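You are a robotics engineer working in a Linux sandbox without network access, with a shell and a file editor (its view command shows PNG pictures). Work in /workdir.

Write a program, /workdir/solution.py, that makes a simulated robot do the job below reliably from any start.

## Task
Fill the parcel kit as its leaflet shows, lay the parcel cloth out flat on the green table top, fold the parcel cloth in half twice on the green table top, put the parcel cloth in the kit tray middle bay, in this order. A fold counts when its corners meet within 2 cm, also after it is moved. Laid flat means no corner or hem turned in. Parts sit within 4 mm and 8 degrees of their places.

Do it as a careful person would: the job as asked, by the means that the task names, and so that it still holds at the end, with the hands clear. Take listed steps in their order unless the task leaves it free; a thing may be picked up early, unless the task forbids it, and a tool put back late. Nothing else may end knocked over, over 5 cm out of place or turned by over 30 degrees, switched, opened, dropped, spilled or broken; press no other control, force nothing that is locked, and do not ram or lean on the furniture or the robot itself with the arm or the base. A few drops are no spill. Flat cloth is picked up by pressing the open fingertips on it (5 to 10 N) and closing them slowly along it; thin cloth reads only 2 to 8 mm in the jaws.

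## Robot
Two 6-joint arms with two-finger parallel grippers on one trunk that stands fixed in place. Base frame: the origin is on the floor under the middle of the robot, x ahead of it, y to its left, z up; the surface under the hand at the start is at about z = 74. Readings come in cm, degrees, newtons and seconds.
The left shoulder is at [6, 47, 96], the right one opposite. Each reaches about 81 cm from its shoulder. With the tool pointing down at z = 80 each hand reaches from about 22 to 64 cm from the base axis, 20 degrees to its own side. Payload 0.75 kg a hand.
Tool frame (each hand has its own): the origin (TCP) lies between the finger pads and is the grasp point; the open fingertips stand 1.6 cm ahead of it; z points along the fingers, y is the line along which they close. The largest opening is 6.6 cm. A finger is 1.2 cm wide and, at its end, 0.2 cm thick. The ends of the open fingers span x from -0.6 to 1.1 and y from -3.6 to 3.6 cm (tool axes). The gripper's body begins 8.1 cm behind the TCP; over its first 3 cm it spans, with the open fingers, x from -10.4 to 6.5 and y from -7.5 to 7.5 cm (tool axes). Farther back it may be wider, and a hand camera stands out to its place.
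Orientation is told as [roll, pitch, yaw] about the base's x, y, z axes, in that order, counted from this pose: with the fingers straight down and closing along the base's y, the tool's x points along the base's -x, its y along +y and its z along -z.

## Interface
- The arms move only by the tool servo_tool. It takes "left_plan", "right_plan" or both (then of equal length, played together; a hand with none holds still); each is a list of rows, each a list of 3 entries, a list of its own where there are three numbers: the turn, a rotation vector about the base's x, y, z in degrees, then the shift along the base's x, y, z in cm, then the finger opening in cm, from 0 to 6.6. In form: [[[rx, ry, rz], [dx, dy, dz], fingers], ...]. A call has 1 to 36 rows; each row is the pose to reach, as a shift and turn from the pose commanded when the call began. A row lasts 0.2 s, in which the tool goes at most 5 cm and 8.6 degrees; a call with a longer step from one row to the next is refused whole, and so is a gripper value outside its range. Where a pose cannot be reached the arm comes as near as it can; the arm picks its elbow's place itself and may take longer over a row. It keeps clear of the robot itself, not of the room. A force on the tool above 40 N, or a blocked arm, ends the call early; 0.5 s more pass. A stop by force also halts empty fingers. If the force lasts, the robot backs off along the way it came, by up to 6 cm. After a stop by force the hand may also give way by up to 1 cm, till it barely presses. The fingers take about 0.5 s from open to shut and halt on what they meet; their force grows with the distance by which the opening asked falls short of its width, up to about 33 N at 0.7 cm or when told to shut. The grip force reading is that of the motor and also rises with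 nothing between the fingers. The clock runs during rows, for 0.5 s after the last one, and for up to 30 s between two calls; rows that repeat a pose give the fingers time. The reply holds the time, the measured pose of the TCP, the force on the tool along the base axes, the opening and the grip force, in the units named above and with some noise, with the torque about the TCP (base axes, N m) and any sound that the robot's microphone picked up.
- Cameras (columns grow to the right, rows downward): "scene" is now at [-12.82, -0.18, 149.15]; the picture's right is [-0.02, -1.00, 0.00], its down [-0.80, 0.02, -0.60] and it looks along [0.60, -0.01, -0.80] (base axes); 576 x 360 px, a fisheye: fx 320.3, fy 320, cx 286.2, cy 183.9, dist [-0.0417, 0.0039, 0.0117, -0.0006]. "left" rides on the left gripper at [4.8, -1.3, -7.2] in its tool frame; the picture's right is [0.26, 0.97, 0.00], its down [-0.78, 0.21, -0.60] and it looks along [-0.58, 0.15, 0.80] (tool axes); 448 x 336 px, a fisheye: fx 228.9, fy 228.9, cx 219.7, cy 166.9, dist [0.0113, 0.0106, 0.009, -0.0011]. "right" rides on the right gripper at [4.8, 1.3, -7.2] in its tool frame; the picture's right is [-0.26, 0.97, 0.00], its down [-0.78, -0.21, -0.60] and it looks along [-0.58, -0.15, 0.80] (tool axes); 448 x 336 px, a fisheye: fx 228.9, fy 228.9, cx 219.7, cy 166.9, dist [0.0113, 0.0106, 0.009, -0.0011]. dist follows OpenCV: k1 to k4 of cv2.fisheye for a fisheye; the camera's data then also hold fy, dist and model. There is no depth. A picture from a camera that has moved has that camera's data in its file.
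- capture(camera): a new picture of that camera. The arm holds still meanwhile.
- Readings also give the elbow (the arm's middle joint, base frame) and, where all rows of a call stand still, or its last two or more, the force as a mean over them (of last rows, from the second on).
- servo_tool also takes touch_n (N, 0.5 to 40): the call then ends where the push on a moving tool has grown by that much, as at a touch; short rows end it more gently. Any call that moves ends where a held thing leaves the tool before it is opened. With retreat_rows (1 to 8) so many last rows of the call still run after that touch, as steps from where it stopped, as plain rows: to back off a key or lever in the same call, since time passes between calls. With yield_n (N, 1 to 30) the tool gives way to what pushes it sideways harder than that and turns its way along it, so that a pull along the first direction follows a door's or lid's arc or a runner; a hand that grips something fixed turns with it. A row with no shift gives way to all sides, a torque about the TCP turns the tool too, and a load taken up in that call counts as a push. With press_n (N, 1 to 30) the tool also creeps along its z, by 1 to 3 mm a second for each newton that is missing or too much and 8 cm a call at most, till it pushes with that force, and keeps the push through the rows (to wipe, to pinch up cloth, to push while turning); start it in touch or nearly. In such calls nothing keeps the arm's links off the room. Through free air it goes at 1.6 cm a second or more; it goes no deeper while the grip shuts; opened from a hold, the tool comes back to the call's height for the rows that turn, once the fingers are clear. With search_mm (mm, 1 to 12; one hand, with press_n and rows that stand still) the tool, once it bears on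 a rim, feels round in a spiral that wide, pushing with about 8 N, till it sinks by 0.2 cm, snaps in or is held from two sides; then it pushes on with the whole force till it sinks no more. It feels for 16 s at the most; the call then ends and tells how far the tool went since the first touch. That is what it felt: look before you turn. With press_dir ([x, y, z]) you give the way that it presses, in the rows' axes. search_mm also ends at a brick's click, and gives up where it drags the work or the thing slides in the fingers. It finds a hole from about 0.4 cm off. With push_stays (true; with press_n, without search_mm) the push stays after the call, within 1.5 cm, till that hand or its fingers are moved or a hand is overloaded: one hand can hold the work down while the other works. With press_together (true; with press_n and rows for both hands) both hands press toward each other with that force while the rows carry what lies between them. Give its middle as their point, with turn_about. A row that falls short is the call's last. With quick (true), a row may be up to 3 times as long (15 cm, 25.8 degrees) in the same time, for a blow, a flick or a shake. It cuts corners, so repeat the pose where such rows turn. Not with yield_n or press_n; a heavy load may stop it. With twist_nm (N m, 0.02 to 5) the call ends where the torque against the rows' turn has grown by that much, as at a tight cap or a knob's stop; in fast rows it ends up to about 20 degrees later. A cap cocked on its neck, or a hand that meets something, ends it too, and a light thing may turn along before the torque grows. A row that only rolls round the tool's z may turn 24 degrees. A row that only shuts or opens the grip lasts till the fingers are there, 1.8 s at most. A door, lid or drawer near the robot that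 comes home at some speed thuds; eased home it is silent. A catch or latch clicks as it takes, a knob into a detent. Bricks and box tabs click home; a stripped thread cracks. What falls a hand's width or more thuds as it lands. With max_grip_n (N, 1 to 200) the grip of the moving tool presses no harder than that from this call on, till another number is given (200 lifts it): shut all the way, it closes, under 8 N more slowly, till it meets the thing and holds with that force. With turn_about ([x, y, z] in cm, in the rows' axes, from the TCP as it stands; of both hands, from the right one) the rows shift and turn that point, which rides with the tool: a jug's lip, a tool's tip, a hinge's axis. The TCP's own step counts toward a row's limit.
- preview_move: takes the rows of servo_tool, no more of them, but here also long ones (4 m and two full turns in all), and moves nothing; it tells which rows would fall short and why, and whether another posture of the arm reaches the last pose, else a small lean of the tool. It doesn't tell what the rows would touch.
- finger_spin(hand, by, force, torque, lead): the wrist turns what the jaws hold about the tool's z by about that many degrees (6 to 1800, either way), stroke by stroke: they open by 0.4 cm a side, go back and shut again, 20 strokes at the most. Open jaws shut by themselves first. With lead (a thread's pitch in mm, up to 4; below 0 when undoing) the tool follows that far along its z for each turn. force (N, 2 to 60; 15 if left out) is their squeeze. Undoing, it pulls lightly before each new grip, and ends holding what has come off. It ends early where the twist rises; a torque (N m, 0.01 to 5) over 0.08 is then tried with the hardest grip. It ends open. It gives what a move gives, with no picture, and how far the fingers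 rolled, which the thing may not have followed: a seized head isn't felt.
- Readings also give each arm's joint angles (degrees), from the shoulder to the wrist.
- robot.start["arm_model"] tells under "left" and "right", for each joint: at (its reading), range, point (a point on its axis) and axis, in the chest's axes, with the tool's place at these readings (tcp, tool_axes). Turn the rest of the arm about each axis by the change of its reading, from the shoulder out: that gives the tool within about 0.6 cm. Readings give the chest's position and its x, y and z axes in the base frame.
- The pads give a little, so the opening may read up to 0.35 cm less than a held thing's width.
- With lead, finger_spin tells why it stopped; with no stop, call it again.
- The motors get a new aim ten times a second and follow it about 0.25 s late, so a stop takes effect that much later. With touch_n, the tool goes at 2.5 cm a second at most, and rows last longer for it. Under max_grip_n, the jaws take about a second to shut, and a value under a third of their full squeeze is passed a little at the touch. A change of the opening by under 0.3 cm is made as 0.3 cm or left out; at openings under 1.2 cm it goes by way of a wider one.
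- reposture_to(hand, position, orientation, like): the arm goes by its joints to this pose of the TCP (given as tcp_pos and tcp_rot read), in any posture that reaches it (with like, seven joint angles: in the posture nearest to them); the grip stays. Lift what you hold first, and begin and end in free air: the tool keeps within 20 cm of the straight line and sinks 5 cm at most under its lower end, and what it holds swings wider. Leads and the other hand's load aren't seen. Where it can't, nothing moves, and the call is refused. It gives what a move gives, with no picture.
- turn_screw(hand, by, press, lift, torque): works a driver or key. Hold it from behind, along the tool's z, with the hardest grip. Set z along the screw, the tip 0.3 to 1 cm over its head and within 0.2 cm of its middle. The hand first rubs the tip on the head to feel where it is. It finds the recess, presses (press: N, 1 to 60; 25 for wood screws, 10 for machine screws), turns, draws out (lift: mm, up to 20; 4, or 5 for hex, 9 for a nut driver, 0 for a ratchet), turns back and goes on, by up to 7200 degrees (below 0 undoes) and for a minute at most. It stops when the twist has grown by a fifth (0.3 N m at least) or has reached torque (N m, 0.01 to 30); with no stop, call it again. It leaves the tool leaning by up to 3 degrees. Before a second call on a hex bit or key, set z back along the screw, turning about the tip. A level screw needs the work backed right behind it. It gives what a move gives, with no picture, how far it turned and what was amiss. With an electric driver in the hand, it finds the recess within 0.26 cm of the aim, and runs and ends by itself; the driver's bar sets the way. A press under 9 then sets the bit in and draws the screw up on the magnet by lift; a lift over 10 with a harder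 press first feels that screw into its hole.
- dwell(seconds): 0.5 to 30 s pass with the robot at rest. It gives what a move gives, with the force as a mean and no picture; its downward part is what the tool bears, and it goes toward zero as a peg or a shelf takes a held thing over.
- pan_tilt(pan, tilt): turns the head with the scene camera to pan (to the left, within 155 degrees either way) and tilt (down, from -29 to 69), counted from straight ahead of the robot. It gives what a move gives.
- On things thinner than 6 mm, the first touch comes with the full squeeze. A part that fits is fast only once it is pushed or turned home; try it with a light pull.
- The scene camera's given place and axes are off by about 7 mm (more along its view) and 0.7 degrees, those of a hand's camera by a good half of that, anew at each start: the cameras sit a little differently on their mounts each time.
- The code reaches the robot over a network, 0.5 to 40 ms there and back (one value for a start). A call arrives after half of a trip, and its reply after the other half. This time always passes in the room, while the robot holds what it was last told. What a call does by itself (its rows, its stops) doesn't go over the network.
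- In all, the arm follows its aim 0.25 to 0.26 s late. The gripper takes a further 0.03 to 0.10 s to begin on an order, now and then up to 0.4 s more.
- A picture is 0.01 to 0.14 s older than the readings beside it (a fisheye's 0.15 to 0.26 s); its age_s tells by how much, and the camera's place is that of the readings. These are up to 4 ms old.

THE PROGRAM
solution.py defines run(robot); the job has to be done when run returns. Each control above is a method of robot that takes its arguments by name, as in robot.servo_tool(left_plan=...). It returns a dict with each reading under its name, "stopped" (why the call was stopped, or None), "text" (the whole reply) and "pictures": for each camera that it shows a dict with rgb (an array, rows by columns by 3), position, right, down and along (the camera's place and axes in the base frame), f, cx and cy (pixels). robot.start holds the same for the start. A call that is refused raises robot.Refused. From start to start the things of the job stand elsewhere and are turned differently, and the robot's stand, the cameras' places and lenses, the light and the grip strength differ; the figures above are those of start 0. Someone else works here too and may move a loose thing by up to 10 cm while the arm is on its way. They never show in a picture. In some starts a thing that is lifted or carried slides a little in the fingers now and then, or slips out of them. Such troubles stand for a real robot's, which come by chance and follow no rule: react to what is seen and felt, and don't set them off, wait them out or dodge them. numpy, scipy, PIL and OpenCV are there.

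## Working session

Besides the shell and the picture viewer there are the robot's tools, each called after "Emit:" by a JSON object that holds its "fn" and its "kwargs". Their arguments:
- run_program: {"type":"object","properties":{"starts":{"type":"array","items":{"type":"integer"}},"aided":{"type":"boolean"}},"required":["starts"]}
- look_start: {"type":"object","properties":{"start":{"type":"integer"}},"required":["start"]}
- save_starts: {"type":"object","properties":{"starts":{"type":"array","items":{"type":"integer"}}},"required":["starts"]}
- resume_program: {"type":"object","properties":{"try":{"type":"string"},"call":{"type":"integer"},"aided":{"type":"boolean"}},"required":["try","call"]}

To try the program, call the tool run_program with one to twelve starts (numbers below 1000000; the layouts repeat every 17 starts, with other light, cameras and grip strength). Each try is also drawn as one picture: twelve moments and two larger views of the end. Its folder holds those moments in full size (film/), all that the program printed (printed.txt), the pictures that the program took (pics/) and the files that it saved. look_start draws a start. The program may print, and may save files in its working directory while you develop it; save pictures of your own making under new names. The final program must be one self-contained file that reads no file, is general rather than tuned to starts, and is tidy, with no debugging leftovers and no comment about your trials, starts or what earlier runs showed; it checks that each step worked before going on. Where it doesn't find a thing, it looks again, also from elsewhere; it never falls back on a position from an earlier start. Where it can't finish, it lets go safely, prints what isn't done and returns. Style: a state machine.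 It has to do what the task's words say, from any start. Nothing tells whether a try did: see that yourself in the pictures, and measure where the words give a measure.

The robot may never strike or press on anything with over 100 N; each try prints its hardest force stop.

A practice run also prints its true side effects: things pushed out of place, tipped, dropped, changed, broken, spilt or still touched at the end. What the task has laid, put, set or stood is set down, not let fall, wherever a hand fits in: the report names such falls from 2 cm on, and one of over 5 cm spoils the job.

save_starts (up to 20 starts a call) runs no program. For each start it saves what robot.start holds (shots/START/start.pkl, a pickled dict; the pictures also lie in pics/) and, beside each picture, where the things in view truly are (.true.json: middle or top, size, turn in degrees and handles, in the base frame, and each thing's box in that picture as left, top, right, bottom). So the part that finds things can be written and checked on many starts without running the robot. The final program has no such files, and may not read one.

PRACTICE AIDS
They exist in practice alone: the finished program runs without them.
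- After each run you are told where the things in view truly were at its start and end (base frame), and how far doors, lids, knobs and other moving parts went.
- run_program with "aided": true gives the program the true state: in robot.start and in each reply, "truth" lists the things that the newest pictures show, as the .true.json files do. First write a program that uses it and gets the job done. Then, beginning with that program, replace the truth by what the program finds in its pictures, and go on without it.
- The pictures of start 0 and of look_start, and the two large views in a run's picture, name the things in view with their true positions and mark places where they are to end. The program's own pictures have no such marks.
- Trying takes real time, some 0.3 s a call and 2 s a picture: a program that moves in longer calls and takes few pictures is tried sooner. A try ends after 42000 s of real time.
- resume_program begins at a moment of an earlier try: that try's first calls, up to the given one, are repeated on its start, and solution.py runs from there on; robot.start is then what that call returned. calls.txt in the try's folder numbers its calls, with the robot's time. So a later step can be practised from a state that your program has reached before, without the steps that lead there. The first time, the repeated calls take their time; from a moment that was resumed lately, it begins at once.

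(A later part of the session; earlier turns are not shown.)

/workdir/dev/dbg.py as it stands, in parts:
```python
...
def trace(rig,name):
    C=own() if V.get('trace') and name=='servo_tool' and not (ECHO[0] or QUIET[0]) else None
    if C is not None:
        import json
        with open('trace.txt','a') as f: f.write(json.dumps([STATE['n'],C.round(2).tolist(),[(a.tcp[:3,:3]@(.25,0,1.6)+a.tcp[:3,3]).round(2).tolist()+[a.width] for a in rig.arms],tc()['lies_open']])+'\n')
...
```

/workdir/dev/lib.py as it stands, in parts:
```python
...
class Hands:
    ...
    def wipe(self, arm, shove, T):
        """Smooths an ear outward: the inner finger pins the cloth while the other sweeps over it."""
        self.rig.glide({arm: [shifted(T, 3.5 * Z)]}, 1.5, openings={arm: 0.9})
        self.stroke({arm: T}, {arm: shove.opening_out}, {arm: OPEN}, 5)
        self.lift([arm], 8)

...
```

```bash
cd /workdir
cd dev; cat t72.py | head -30; python3 t72.py 029 "123 124 125 126 127 129 132 133" | cut -c1-250; python3 t60.py 029 "127 129 132 133" before,folded,wiped | cut -c1-130
```

```text
# fold 2 aim: t72.py RUN "starts"
import sys,re,json,numpy as np
from t60 import rows
for s in sys.argv[2].split():
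    L=open(f'/workdir/runs/{sys.argv[1]}_start{s}/log.txt').read().split('\n'); R=rows(sys.argv[1],s)
    T={json.loads(l)[0]:json.loads(l) for l in open(f'/workdir/runs/{sys.argv[1]}_start{s}/trace.txt')}
    g=lambda name:[r for r in R if r[0]==name]
    if not g('folded'): continue
    num=lambda t:[float(x) for x in re.findall(r'-?\d+\.\d*',t)]
    cor=[num(l.split('corner')[1].split(']')[0]) for l in L if re.search(r'XP (drawn|aim) ',l)][-2:]
    ear=[num(l.split(' ear ')[1])[0] for l in L if '] ear ' in l][-1]
    b,t,d,a,f=(g(n)[-1] for n in('before','taken','drawn','aim','folded')); w=g('wiped')[-1]
    H=lambda r:T[max(m for m in T if m<=r[1])][2][0]
    lifts=[r[2] for r in R if r[0]=='lift']; k=[i for i,r in enumerate(R) if r[0]=='before'][-1]; lifts=[num(r[2]) for r in R[k:] if r[0]=='lift' and R.index(r)<[i for i,r in enumerate(R) if r[0]=='taken'][-1]] if 0 else [num(R[i][2]) for i in range(k,[i for i,r in enumerate(R) if r[0]=='taken'][-1]) if R[i][0]=='lift']
    print(s,'len %.1f'%(b[2][0,1]-b[2][3,1]),'%.1f'%(b[2][1,1]-b[2][2,1]),'ear %.1f'%ear,'| drawn hand %.1f z%.1f tail seen %.1f true c0 %.1f c1 %.1f'%(H(d)[1],H(d)[2]-74,cor[0][1],d[2][0,1],d[2][1,1]),'| aim hand %.1f seen %.1f c0 %.1f'%(H(a)[1],cor[1][1],a[2][0,1]),'| end c0 %.1f F3 %.1f F2 %.1f'%(w[2][0,1],w[2][3,1]-w[2][0,1],w[2][2,1]-w[2][1,1]),'folded F3 %.1f'%(f[2][3,1]-f[2][0,1]),[l[1::2] for l in lifts])
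123 len 41.6 41.5 ear 3.7 | drawn hand -17.6 z22.4 tail seen 6.0 true c0 5.3 c1 5.7 | aim hand -0.0 seen 5.4 c0 4.7 | end c0 5.3 F3 2.9 F2 1.1 folded F3 1.8 [[0.41, 0.43]]
124 len 41.7 41.4 ear 3.5 | drawn hand -17.6 z21.9 tail seen 6.8 true c0 6.2 c1 6.0 | aim hand 0.9 seen 6.8 c0 6.2 | end c0 5.9 F3 1.4 F2 0.5 folded F3 0.8 [[0.42, 0.28]]
125 len 41.7 41.5 ear 3.7 | drawn hand -17.4 z22.1 tail seen 6.6 true c0 6.3 c1 6.2 | aim hand 0.3 seen 6.6 c0 6.1 | end c0 5.8 F3 1.1 F2 0.0 folded F3 0.7 [[0.42, 0.23]]
126 len 41.7 41.7 ear 2.9 | drawn hand -18.8 z24.0 tail seen 4.2 true c0 3.7 c1 4.0 | aim hand -1.8 seen 4.2 c0 2.9 | end c0 3.1 F3 5.3 F2 3.8 folded F3 -2.3 [[0.42, 0.23]]
127 len 41.6 41.5 ear 3.5 | drawn hand -17.5 z22.2 tail seen 5.5 true c0 5.3 c1 5.0 | aim hand -0.5 seen 5.3 c0 4.9 | end c0 4.9 F3 1.1 F2 0.1 folded F3 0.5 [[0.7, 0.22]]
129 len 41.6 41.7 ear 3.5 | drawn hand -17.6 z22.0 tail seen 7.4 true c0 7.2 c1 7.2 | aim hand 1.4 seen 7.3 c0 7.0 | end c0 7.3 F3 0.3 F2 -0.7 folded F3 0.1 [[0.5, 0.97]]
132 len 41.2 41.6 ear 3.6 | drawn hand -17.5 z22.0 tail seen 6.4 true c0 5.2 c1 6.1 | aim hand 0.1 seen 5.9 c0 4.8 | end c0 5.2 F3 1.6 F2 -0.7 folded F3 1.2 [[0.42, 0.44]]
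133 len 41.6 41.8 ear 3.5 | drawn hand -17.7 z22.1 tail seen 6.8 true c0 6.7 c1 6.8 | aim hand 0.8 seen 6.8 c0 6.5 | end c0 6.4 F3 1.4 F2 0.4 folded F3 1.0 [[0.51, 0.22]]
== 127
     lift 0 ((left 4.50 0.24) (right 4.50 0.24))
   525 before       c1-c0 [ 0.7 -0.2 -0.4] c2-c3 [ 0.7 -0.1 -0.4]
     lift 0 ((left 4.40 0.70) (right 4.40 0.22))
   543 folded       3.1/3.2 c0 [0.  0.  0.4] c1 [ 0.6 -0.4  0.1] c2 [ 0.8 -2.5  1.2] c3 [0.2 0.5 2. ]
   549 wiped        2.8/2.9 c0 [0.  0.  0.4] c1 [ 0.6 -0.3  0.1] c2 [ 0.7 -2.3  1.4] c3 [0.2 0.5 2. ]
   554 wiped        1.7/2.0 c0 [0.  0.  0.4] c1 [ 0.7 -0.4  0.1] c2 [ 0.3 -0.3  1.7] c3 [-0.1  1.1  1.1]
     lift 0 ((right 5.00 0.76))
== 129
     lift 0 ((left 4.50 0.21) (right 4.50 0.22))
   523 before       c1-c0 [ 0.6  0.1 -0.4] c2-c3 [ 0.7  0.  -0.1]
     lift 0 ((left 4.40 0.50) (right 4.40 0.97))
   541 folded       2.2/2.9 c0 [0.  0.  0.4] c1 [0.6 0.  0.1] c2 [ 0.4 -2.   2.2] c3 [-0.3  0.1  1.5]
   548 wiped        2.2/2.9 c0 [0.  0.  0.4] c1 [0.6 0.  0.1] c2 [ 0.2 -1.9  2.2] c3 [-0.3  0.2  1.3]
   553 wiped        1.1/1.6 c0 [0.  0.  0.3] c1 [0.6 0.  0.1] c2 [ 0.1 -0.7  1.5] c3 [-0.3  0.3  1. ]
     lift 0 ((right 5.00 0.99))
== 132
     lift 0 ((left 4.50 0.22) (right 4.50 0.22))
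   380 before       c1-c0 [ 1.   1.  -0.4] c2-c3 [ 0.5  0.6 -0.7]
     lift 0 ((left 4.40 0.42) (right 4.40 0.44))
   398 folded       1.3/1.8 c0 [0.  0.  0.2] c1 [0.8 0.9 0.1] c2 [ 0.7 -0.1  1.4] c3 [0.5 1.2 1.5]
   405 wiped        1.6/1.9 c0 [0.  0.  0.2] c1 [0.9 0.9 0.1] c2 [0.5 0.  1.4] c3 [0.7 1.4 1.3]
   410 wiped        1.7/1.8 c0 [0.  0.  0.2] c1 [1.  0.9 0.1] c2 [0.3 0.2 0.8] c3 [0.6 1.6 0.7]
     lift 0 ((right 5.00 0.40))
== 133
     lift 0 ((left 4.50 0.22) (right 4.50 0.26))
   384 before       c1-c0 [ 0.7  0.1 -0.3] c2-c3 [ 0.7 -0.1  0. ]
     lift 0 ((left 4.40 0.51) (right 4.40 0.22))
   402 folded       2.1/2.3 c0 [0.  0.  0.4] c1 [0.7 0.1 0.1] c2 [ 1.2 -1.   2.1] c3 [0.5 1.  1.6]
   409 wiped        1.9/2.2 c0 [0.  0.  0.4] c1 [0.6 0.1 0.1] c2 [ 1.  -0.8  2.1] c3 [0.4 1.  1.6]
   414 wiped        1.5/1.6 c0 [0.  0.  0.3] c1 [0.6 0.1 0.1] c2 [1.  0.5 1.5] c3 [0.4 1.4 1. ]
     lift 0 ((right 5.00 0.80))
```

```bash
cd /workdir; awk '/fold over way/{p=1} p{print substr($0,1,210)} /XP folded/{p=0}' runs/029_start126/log.txt | grep -v "XP " | head -22; python3 - <<'E'
import json
for l in open('/workdir/runs/029_start126/trace.txt'):
    t=json.loads(l)
    if 456<=t[0]<=468: print(t[0],t[2])
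E
```

```text
[442 873] fold over way ((29.10 -7.00) (44.90 -6.60)) 5.00 3.97 (P(31.53 -3.27 76.03|x 178.1|z 0.470 0.036 -0.882) P(43.92 -2.87 75.77|x 179.3|z 0.070 0.045 -0.997))
[442 873] route: tight -2.58 [17.1  -0.93] P(27.65 31.42 100.95|x 150.0|z 0.235 -0.123 -0.964) P(27.89 -1.16 85.30|x 178.1|z 0.470 0.036 -0.882)
[445 883] learn: outlier left [ 0.23 -1.05  1.21 -0.26 -0.23  0.28]
[447 883] gone 0.00
[447 883] locate left [29.08 -6.96] [0.09 0.37] 38 0.56 [29.44 -6.88]
[447 883] locate right [44.86 -6.61] [-0.01  0.41] 47 0.12 [44.45 -6.61]
[451 889] pressed (([ 0.18  0.09 -0.05] [-1.8  6.   5.4] 7.37 -26.46) ([ 0.1   0.02 -0.34] [-3.3 -3.5  6.9] 7.65 -3.92))
[454 894] pressed (([ 0.12 -0.06 -0.06] [ 1.  -8.2  4.9] -2.72 -27.01) ([ 0.09  0.1  -0.39] [-7.  -8.3  8.2] -2.48 -3.59))
[454 894] level ((left 0.20 table -0.04 rise 0.17) (right 0.20 table -0.34 rise 0.16))
[456 897] pressed (([ 0.07  0.08 -0.  ] [-1.6  8.   7.2] 2.24 -26.77) ([ 0.15  0.17 -0.04] [-1.1 -2.2  9.2] 2.19 -3.94))
[457 900] stopped stopped in row 12 (right hand): the held thing left the tool; the commanded pose is now the measured one
[458 901] stroked (([ 0.11 -0.22  0.15] [  4.6 -13.2  -4.2] 0.44) ([ 0.22 -0.15  0.04] [1.7 1.5 0.7] 0.34))
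[459 902] lifted 0 ((left 4.40 0.42) (right 4.40 0.23))
[462 906] locate None [29.2  7.2] [ 2.97 -0.54] 47 0.73 [28.63  4.23]
[462 906] ear 2.90 [3.46 2.87 0.  ]
[464 910] locate: not found [28.63  4.23]
456 [[32.48, -5.23, 74.44, 4.39], [43.5, -4.83, 73.76, 4.33]]
457 [[32.56, -3.64, 74.52, 0.57], [43.62, -3.21, 73.79, 0.34]]
458 [[32.54, -3.63, 74.54, 0.44], [43.59, -3.16, 73.81, 0.34]]
459 [[32.9, -4.01, 77.17, 0.42], [44.1, -2.49, 77.44, 0.23]]
461 [[33.3, -18.81, 97.95, 0.4], [44.48, -16.2, 97.49, 0.23]]
463 [[32.78, -1.8, 80.67, 0.4], [43.68, 0.99, 81.25, 0.23]]
465 [[32.82, 0.64, 77.41, 0.4], [43.76, 3.55, 77.26, 0.23]]
466 [[33.01, 1.06, 78.61, 2.37], [44.26, 5.3, 78.7, 2.42]]
467 [[32.34, 2.91, 89.33, 2.37], [43.65, 5.41, 89.44, 2.42]]
```

```bash
cd /workdir; wc -l src/*.py dev/e14.py dev/dbg.py; cat src/g_cloth.py
```

```text
   327 src/a_base.py
   571 src/b_vision.py
    58 src/c_calib.py
   318 src/d_rig.py
   283 src/e_find.py
   160 src/e_outline.py
   574 src/f_kit.py
   377 src/g_cloth.py
   630 src/h_cloth.py
   173 src/z_job.py
    44 dev/e14.py
   156 dev/dbg.py
  3671 total
# ---------------------------------------------------------------- handling cloth

PLY = 0.1
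LEANS = np.array([np.zeros(3)] + [angle * axis for angle in (12, 24, 36, 48) for axis in ring(12)])
LEANED = np.array([rot(lean) for lean in LEANS])


def trailing(end, away, length, drag, slack=0.0):
    """Stops that lay hanging cloth down so that it trails from just short of end in the direction away.

    It hangs taut all the way, so its tail is dragged a little; any slack is piled up halfway along.
    """
    laid, dragged, piled = np.array([[-0.12, 0.04, 0.16, 0.33, 0.55, 0.78, 0.92], [0, 0.25, 0.6, 0.7, 0.8, 0.9, 0.97],
                                     [1, 1, 1, 1, 0, 0, 0]])[..., None]
    length -= slack
    return (end + (length * (1 - laid.clip(0)) ** 1.7 + drag * (1 - dragged)) * away
            + (length * (1 - laid) + slack * piled + 0.7) * Z)


def grazing(tips, length, run):
    """Stops that sweep hanging cloth ahead over the table, from so far before the place for its tips, and then lay it down."""
    ahead = np.r_[-run, 2.5 - run, np.array([0.11, 0.47, 0.77, 0.93, 1]) * (length + 0.5)]
    heights = np.r_[length + 5.2, length + 2.8, np.array([0.84, 0.6, 0.3, 0.1, 0]) * length + 0.7]
    return tips + ahead[:, None] * X + heights[:, None] * Z


def upright_yaw(T):
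    return heading(swing(T[:3, 2], -Z) @ T[:3, 1]) - 90


def contact(T):
    """The point of the shut fingertips that bears on the table at this pose, in the tool's axes."""
    return PAD - 0.85 * np.clip(T[..., 2, :1] / 0.2, -1, 1) * X


class Grab:
    """A pinch: the open fingertips stand about a point, and close along a heading, give or take the slack.

    The cloth is then taken through the stops, with the hand's spins about the vertical; a stop is a
    place for the fingertips in the air, or another grab on the table.
    """

    def __init__(self, point, closing, opening, slack=0):
        self.point, self.closing, self.opening, self.slack = point, closing, opening, slack
        self.draw, self.stops, self.spins = np.zeros(3), (), ()
        self.widths, self.force = (0.12, OPEN), 9

    def attitudes(self, yaw):
        """The orientations of the tool that serve at this yaw, and their costs."""
        pitches = np.arange(-48, 49, 4)
        return tool(yaw, pitches), (pitches / 28) ** 2

    def shutting(self, T, share):
        """The tool's pose when the fingers have shut by this share, if it stood at T with them open."""
        return T

    def opening_out(self, T, share):
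        """The tool's pose when the fingers have opened by this share, if it stood at T with them shut."""
        return shifted(T, -0.9 * share * self.draw)

    def vary(self, width):
        """Changes the grab after it has ended at a wrong width; tells how far that moves the shut fingers."""
        self.opening = min(self.opening + 0.4, OPEN)
        return np.zeros(3)

    @classmethod
    def skid(cls, points, closings, opening, slack=0):
        """A grab that is not shut, but slides on the table through these points."""
        grab, *stops = (cls(point, closing, opening, slack=slack) for point, closing in zip(points, closings))
        grab.stops, grab.spins = stops, np.array(closings[1:]) - closings[0]
        return grab


class Touch(Grab):
    """Fingertips that only bear on a point, so that the hand may lean any way."""

    def attitudes(self, yaw):
        return LEANED @ tool(yaw), (norm(LEANS) / 30) ** 2


class Ear:
    """A corner whose edges run along and across."""

    def __init__(self, tip, along, across):
        self.tip, self.axes = tip, np.array([along, across])


class Shove(Grab):
    """A pinch at an edge: the outer finger sets out so far inside an ear's edges, and shoves it to the inner one.

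    That one stands still, higher by the thickness of the cloth under it; the hand moves on by its draw.
    """

    def __init__(self, ear, margins, opening, thickness, widths=(0.12, OPEN)):
        self.along, self.across = ear.axes
        super().__init__(ear.tip + margins @ ear.axes + opening / 2 * self.along, heading(self.along), opening)
        self.draw, self.thickness, self.widths = opening / 2 * self.along, thickness, widths

    def heel(self, slope):
        return rot(np.degrees(slope) * np.cross(self.along, Z))

    def attitudes(self, yaw):
        R, costs = super().attitudes(yaw)
        return self.heel(self.thickness / self.opening) @ R, costs

    def fingertip(self, T, opening):
        """Where the outer fingertip bears; for an opening below zero, the inner one."""
        return apply(T, contact(T) - opening / 2 * np.sign(T[:3, 1] @ self.along) * Y)

    def rocked(self, T, opening, slope, place):
        """The pose that is steeper than T by this slope, and has that fingertip at this place."""
        return pose(place, self.heel(slope)) @ shifted(T, -self.fingertip(T, opening))

    def shutting(self, T, share):
        opening = max(self.opening * (1 - share), 2 * self.thickness)
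        slope = min(self.thickness * np.interp(share, (0, 0.6), (0.9, 1.35)) / opening, 0.24)
        return self.rocked(T, opening, slope - self.thickness / self.opening,
                           self.fingertip(T, self.opening) + (self.opening - opening) * self.along)

    def vary(self, width):
        wider, shift = (-0.5, -0.5 * self.along) if width > self.widths[1] else (0.3, 0.6 * self.across)
        self.opening = min(self.opening + wider, OPEN)
        self.draw = self.opening / 2 * self.along
        return shift


class Hands:
    """Pinches cloth with one hand or both, carries it and lays it down."""

    def __init__(self, rig, cloth):
        self.rig, self.cloth = rig, cloth

    @property
    def holding(self):
        return [arm for arm in self.rig.arms if arm.grip == 0 and not arm.load and arm.width > 0.07]

    # ------------------------------------------------------------ planning

    def stances(self, arm, stop, yaw):
        """Poses and costs at a stop, for a hand that comes with about this yaw."""
        if isinstance(stop, Grab):
            _, poses, costs = zip(*self.footings(arm, stop, yaw + wrap(stop.closing + 90 - yaw, 180)))
            return np.concatenate(poses), np.concatenate(costs)
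        R = LEANED @ tool(yaw)
        poses = pose(stop - R @ PAD, R)
        return poses, (norm(LEANS) / 30) ** 2 + self.rig.effort(arm, poses, poses, 1.5, [self.cloth])

    def footings(self, arm, grab, yaw):
        """For each yaw about this one: that yaw, and poses and costs for the shut fingers."""
        for off in range(-grab.slack, grab.slack + 1, 15):
            R, costs = grab.attitudes(yaw + off)
            poses = pose(grab.point, R) @ pose(-contact(R))
            poses[:, 2, 3] += grab.point[2] - lowest_tip(poses, grab.opening)
            efforts = self.rig.effort(arm, poses, shifted(poses, 5 * Z), grab.opening, [self.cloth])
            if grab.draw.any():
                poses = shifted(poses, grab.draw)
                efforts = np.maximum(efforts, self.rig.effort(arm, poses, poses, 1.5, [self.cloth]))
            yield yaw + off, poses, costs + (off / 25) ** 2 + efforts

    def pinches(self, arm, grab):
        return [entry for flip in (-90, 90) for entry in self.footings(arm, grab, grab.closing + flip)
                if np.isfinite(entry[2]).any()]

    def ease(self, arm, grab):
        return min((costs.min() for _, _, costs in self.pinches(arm, grab)), default=np.inf)

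    def courses(self, arm, grab):
        """For each yaw at which the hand can pinch: the poses and costs at the pinch and at each stop."""
        for yaw, poses, costs in self.pinches(arm, grab):
            course = [(poses, costs)]
            for stop, spin in zip(grab.stops, grab.spins):
                course.append(self.stances(arm, stop, yaw + spin))
                if not np.isfinite(course[-1][1]).any():
                    break
            else:
                yield course

    def together(self, choices, before):
        """The cheapest cost and poses, one of each hand's choices, that keep the hands apart."""
        ranked = []
        for arm, (poses, costs) in choices.items():
            if before:
                jumps = np.abs(arm.ik(poses)[0] - arm.ik(before[arm])[0]).max(1)
                costs = np.where(jumps < 150, costs + norm(poses[:, :3, 2] - before[arm][:3, 2]), np.inf)
            best = np.argsort(costs)[:min(28, np.isfinite(costs).sum())]
            centres, radii = arm.balls(poses[best], 2.5)
            ranked.append([(costs[k], poses[k], (own, radii)) for k, own in zip(best, centres)])
        for entries in sorted(itertools.product(*ranked), key=lambda entries: sum(e[0] for e in entries)):
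            if len(entries) == 1 or apart(entries[0][2], entries[1][2]) > 2.0:
                return sum(e[0] for e in entries), {arm: e[1] for arm, e in zip(choices, entries)}
        return np.inf, None

    def plan(self, grabs):
        """The cost, and the hands' poses at the pinch and at each stop."""
        def least(courses):
            return sum(costs.min() * (0.2 if k else 1) for course in courses for k, (_, costs) in enumerate(course))

        best = (np.inf, None)
        options = itertools.product(*(list(self.courses(arm, grab)) for arm, grab in grabs.items()))
        for courses in sorted(options, key=least)[:25]:
            total, plan = 0, []
            for choices in zip(*courses):
                if max(total, least(courses)) < best[0]:
                    cost, poses = self.together(dict(zip(grabs, choices)), plan and plan[-1])
                    total += cost * (0.2 if plan else 1)
                    plan.append(poses)
            if len(plan) == len(courses[0]) and total < best[0]:
                best = (total, plan)
        return best

    def onward(self, stops):
        """The poses that take the hands on through these stops; None if there are none."""
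        plan = [{arm: arm.tcp for arm in stops}]
        for own in zip(*stops.values()):
            choices = {arm: self.stances(arm, stop, upright_yaw(arm.tcp)) for arm, stop in zip(stops, own)}
            plan.append(self.together(choices, plan[-1])[1])
            if not plan[-1]:
                return None
        return plan[1:]

    # ------------------------------------------------------------ moving

    def staging(self, arm, T, away):
        """A pose in free air, farther from the other hand, from which the tool glides to T."""
        poses = np.array([shifted(T, 1.5 * away + back * unit(arm.shoulder - pos(T)) + up * Z)
                          for back, up in ((5, 3), (5, 8), (2.5, 8), (0, 8))] + [T])
        ways = np.array([shifted(T, share * (pos(poses) - pos(T))) for share in (1, 0.7, 0.4)])
        gaps = self.rig.clearance(arm, ways.reshape(-1, 4, 4), alone=True).reshape(3, -1) + [[0], [0.5], [1]]
        return poses[np.where(arm.ik(poses)[1] > 0, np.minimum(gaps.min(0), 2.0), -np.inf).argmax()]

    def hover(self, poses, openings):
        """Brings the hands over these poses, and parks a hand that has none."""
        for arm, opening in openings.items():
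            arm.grip = opening
        above = {arm: shifted(T, 5 * Z) for arm, T in poses.items()}
        goals = {arm: arm.park for arm in self.rig.arms if norm(pos(arm.tcp) - pos(arm.park)) > 3} | above
        crowded = len(above) == 2 and apart(*(arm.balls(T, OPEN) for arm, T in above.items())) < 7
        if crowded:
            middle = np.mean([pos(T) for T in above.values()], 0)
            goals = {arm: self.staging(arm, T, unit(pos(T) - middle)) for arm, T in above.items()}
        self.rig.go_all(goals)
        if crowded:
            self.rig.glide({arm: [T] for arm, T in above.items()})

    def press(self, poses, force):
        """Presses the fingertips down at these poses; gives the poses at which they bear."""
        def push(poses):
            self.rig.must({arm: np.array([arm.pressing(arm.ik(T)[0], share * force) for share in (0, 0.4, 0.8, 1)])
                           for arm, T in poses.items()}, free=False, cloth="pressed")

        self.rig.glide({arm: [shifted(T, 0.3 * Z)] for arm, T in poses.items()}, 0.6, free=False, cloth="held")
        push(poses)
        gaps = {arm: arm.tcp[2, 3] - T[2, 3] for arm, T in poses.items()}
        others = {arm: shifted(poses[arm], (gap - 0.07 * (gap > 0)) * Z) for arm, gap in gaps.items() if not -0.2 < gap < 0.16}
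        if others:
            push(others)
        log('pressed', [(pos(a.tcp) - pos(T), a.force, a.tcp[2, 1] * 57, a.tcp[2, 0] * 57) for a, T in poses.items()])  # DBG
        return poses | others

    def stroke(self, poses, ways, openings, force):
        """Presses the fingertips down and takes them along their ways, while they slowly go to these openings."""
        poses = self.press(poses, force)
        rows = int(max(abs(openings[arm] - arm.width) for arm in poses) / 0.35) + 1
        paths = {arm: np.array([arm.pressing(arm.ik(ways[arm](T, share))[0], force)
                                for share in np.linspace(0, 1, rows + 1)[1:]]) for arm, T in poses.items()}
        self.rig.must(paths, free=False, openings=openings, cloth="pressed", max_grip_n=200)
        log('stroked', [(pos(a.tcp) - pos(ways[a](T, 1)), a.force, a.width) for a, T in poses.items()])  # DBG

    def level(self, shoves, poses):
        """Feels for the table with the outer fingers and for the cloth with the inner ones; gives the poses at which both bear."""
        felt = {arm: [] for arm in poses}
        for side in (1, -1):
            openings = {arm: side * arm.width for arm in poses}
            self.press({arm: shoves[arm].rocked(T, openings[arm], 0.09 * side, shoves[arm].fingertip(T, openings[arm]))
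                        for arm, T in poses.items()}, 5)
            for arm, T in poses.items():
                felt[arm].append((shoves[arm].fingertip(arm.tcp, openings[arm]) - shoves[arm].fingertip(T, openings[arm]))[2])
        log('level', [(a.name, shoves[a].thickness, 'table', felt[a][0], 'rise', shoves[a].thickness + felt[a][1] - felt[a][0]) for a in poses])  # DBG
        return {arm: shoves[arm].rocked(poses[arm], arm.width, np.clip(inner - outer, -0.25, 0.25) / arm.width,
                                        shoves[arm].fingertip(poses[arm], arm.width) + outer * Z)
                for arm, (outer, inner) in felt.items()}

    def drag(self, plan, force):
        """Presses the fingertips on the cloth at the plan's first poses, and slides it along through the others."""
        self.press(plan[0], force)
        for before, poses in zip(plan, plan[1:]):
            self.rig.glide({arm: [shifted(T, (arm.tcp - before[arm])[2, 3] * Z)] for arm, T in poses.items()},
                           1.8, force, free=False, cloth="pressed")
            log('dragged', [(pos(a.tcp) - pos(T), a.force, np.degrees(np.arccos(-T[2, 2]))) for a, T in poses.items()])  # DBG
        self.lift(plan[0], 7)

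    def pat(self, arm, first, last, force):
        """Pats the cloth down with the shut fingertips, in small steps from the first pose to the place of the last."""
        T, path = self.press({arm: first}, force)[arm], []
        steps = np.linspace(0, 1, 9)[:, None] * (pos(last) - pos(first))
        for before, step in zip(steps, steps[1:]):
            *air, down = arm.ik(shifted(T, np.array([before + 1.3 * Z, step + 1.6 * Z, step + 0.5 * Z, step])))[0]
            path += air + [arm.pressing(down, force)] * 2
        self.rig.must({arm: np.array(path)}, free=False, cloth="pressed")
        self.lift([arm], 7)

    def lift(self, arms, height):
        """Raises the fingertips to this height, whether or not the pleats stay in them."""
        self.rig.glide({arm: [shifted(arm.tcp, (TABLE + height - lowest_tip(arm.tcp)) * Z)] for arm in arms},
                       0.9, free=False, cloth="held")

    def take(self, grabs, poses):
        """Pinches until each hand holds cloth as thick as its grab is to catch."""
        for attempt in range(4):
            starts = {arm: shifted(T, -grabs[arm].draw) for arm, T in poses.items()}
            self.rig.glide({arm: [shifted(T, Z)] for arm, T in starts.items()})
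            if all(isinstance(grab, Shove) for grab in grabs.values()):
                starts = self.level(grabs, starts)
            self.stroke(starts, {arm: grabs[arm].shutting for arm in poses}, dict.fromkeys(poses, 0),
                        attempt + max(grabs[arm].force for arm in poses))
            self.lift(poses, 2.0)
            log('lifted', attempt, [(a.name, grabs[a].opening, a.width) for a in poses]); dbg.shots(self, 'pinched')  # DBG
            poses = {arm: T for arm, T in poses.items() if arm.width < 0.07
                     or attempt < 2 and not grabs[arm].widths[0] <= arm.width <= grabs[arm].widths[1]}
            if not poses:
                return
            widths = {arm: arm.width for arm in poses}
            if any(grabs[arm].draw.any() for arm in poses):
                self.undo(grabs, poses)
            poses = {arm: shifted(T, grabs[arm].vary(widths[arm])) for arm, T in poses.items()}
            self.rig.fingers({arm: grabs[arm].opening for arm in poses})
        raise Retry("a pinch caught no cloth")

    def carry(self, plan, step=2.0, free=False):
        if not plan:
            raise Retry("the hands cannot carry the cloth that way")
        self.rig.glide({arm: [poses[arm] for poses in plan] for arm in plan[0]}, step, free=free, cloth="held")
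        if len(self.holding) < len(plan[0]):
            raise Retry("the cloth has left the fingers")

    def stretch(self, poses):
        """Draws the hands apart along y until the cloth holds them back; tells how far apart they are then."""
        (left, right), lags = self.rig.arms, []
        for _ in range(22):
            poses = {left: shifted(poses[left], 0.8 * Y), right: shifted(poses[right], -0.8 * Y)}
            self.carry([poses], 1.0)
            span = norm(apply(left.tcp, PAD) - apply(right.tcp, PAD))
            lags.append((poses[left] - poses[right] - left.tcp + right.tcp)[1, 3])
            if lags[-1] > min(lags) + 0.8 or span > 41:
                break
        log('stretch', span, lags)  # DBG
        return span

    def undo(self, grabs, poses):
        """Opens the fingers while they press, which smooths the cloth between them."""
        self.stroke(poses, {arm: grabs[arm].opening_out for arm in poses}, {arm: grabs[arm].opening for arm in poses}, 6)
        self.lift(poses, 1.8)

    def lay(self, grabs, plan):
        """Carries the cloth along the plan, undoes the pinches at its end, and draws the hands back."""
        self.carry(plan and plan[:-1] + [{arm: shifted(T, up * Z) for arm, T in plan[-1].items()} for up in (2.4, 0.9)], 1.7)
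        dbg.shots(self, 'landing')  # DBG
        self.undo(grabs, plan[-1])
        self.rig.glide({arm: [shifted(arm.tcp, 7 * Z)] for arm in grabs})

    def loosen(self, arms, opening, move, way_out):
        """Opens the fingers a little while the hands make a small move, and draws them out of the cloth."""
        self.rig.glide({arm: [shifted(arm.tcp, move)] for arm in arms}, norm(move) / 4, free=False, cloth="held",
                       openings=dict.fromkeys(arms, opening))
        self.rig.glide({arm: [shifted(arm.tcp, way_out + onward) for onward in (0, 6 * Z + 2 * unit(arm.shoulder - pos(arm.tcp)))]
                        for arm in arms}, 1.2, free=False, cloth="held")

    def wipe(self, arm, shove, T):
        """Smooths an ear outward: the inner finger pins the cloth while the other sweeps over it."""
        self.rig.glide({arm: [shifted(T, 3.5 * Z)]}, 1.5, openings={arm: 0.9})
        self.stroke({arm: T}, {arm: shove.opening_out}, {arm: OPEN}, 5)
        self.lift([arm], 8)

    def release(self, arms):
        self.rig.fingers({arm: 4.0 for arm in arms}, step=1.5)
        self.rig.glide({arm: [shifted(arm.tcp, 2 * Z), shifted(arm.tcp, 9 * Z)] for arm in arms}, 1.8)
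```

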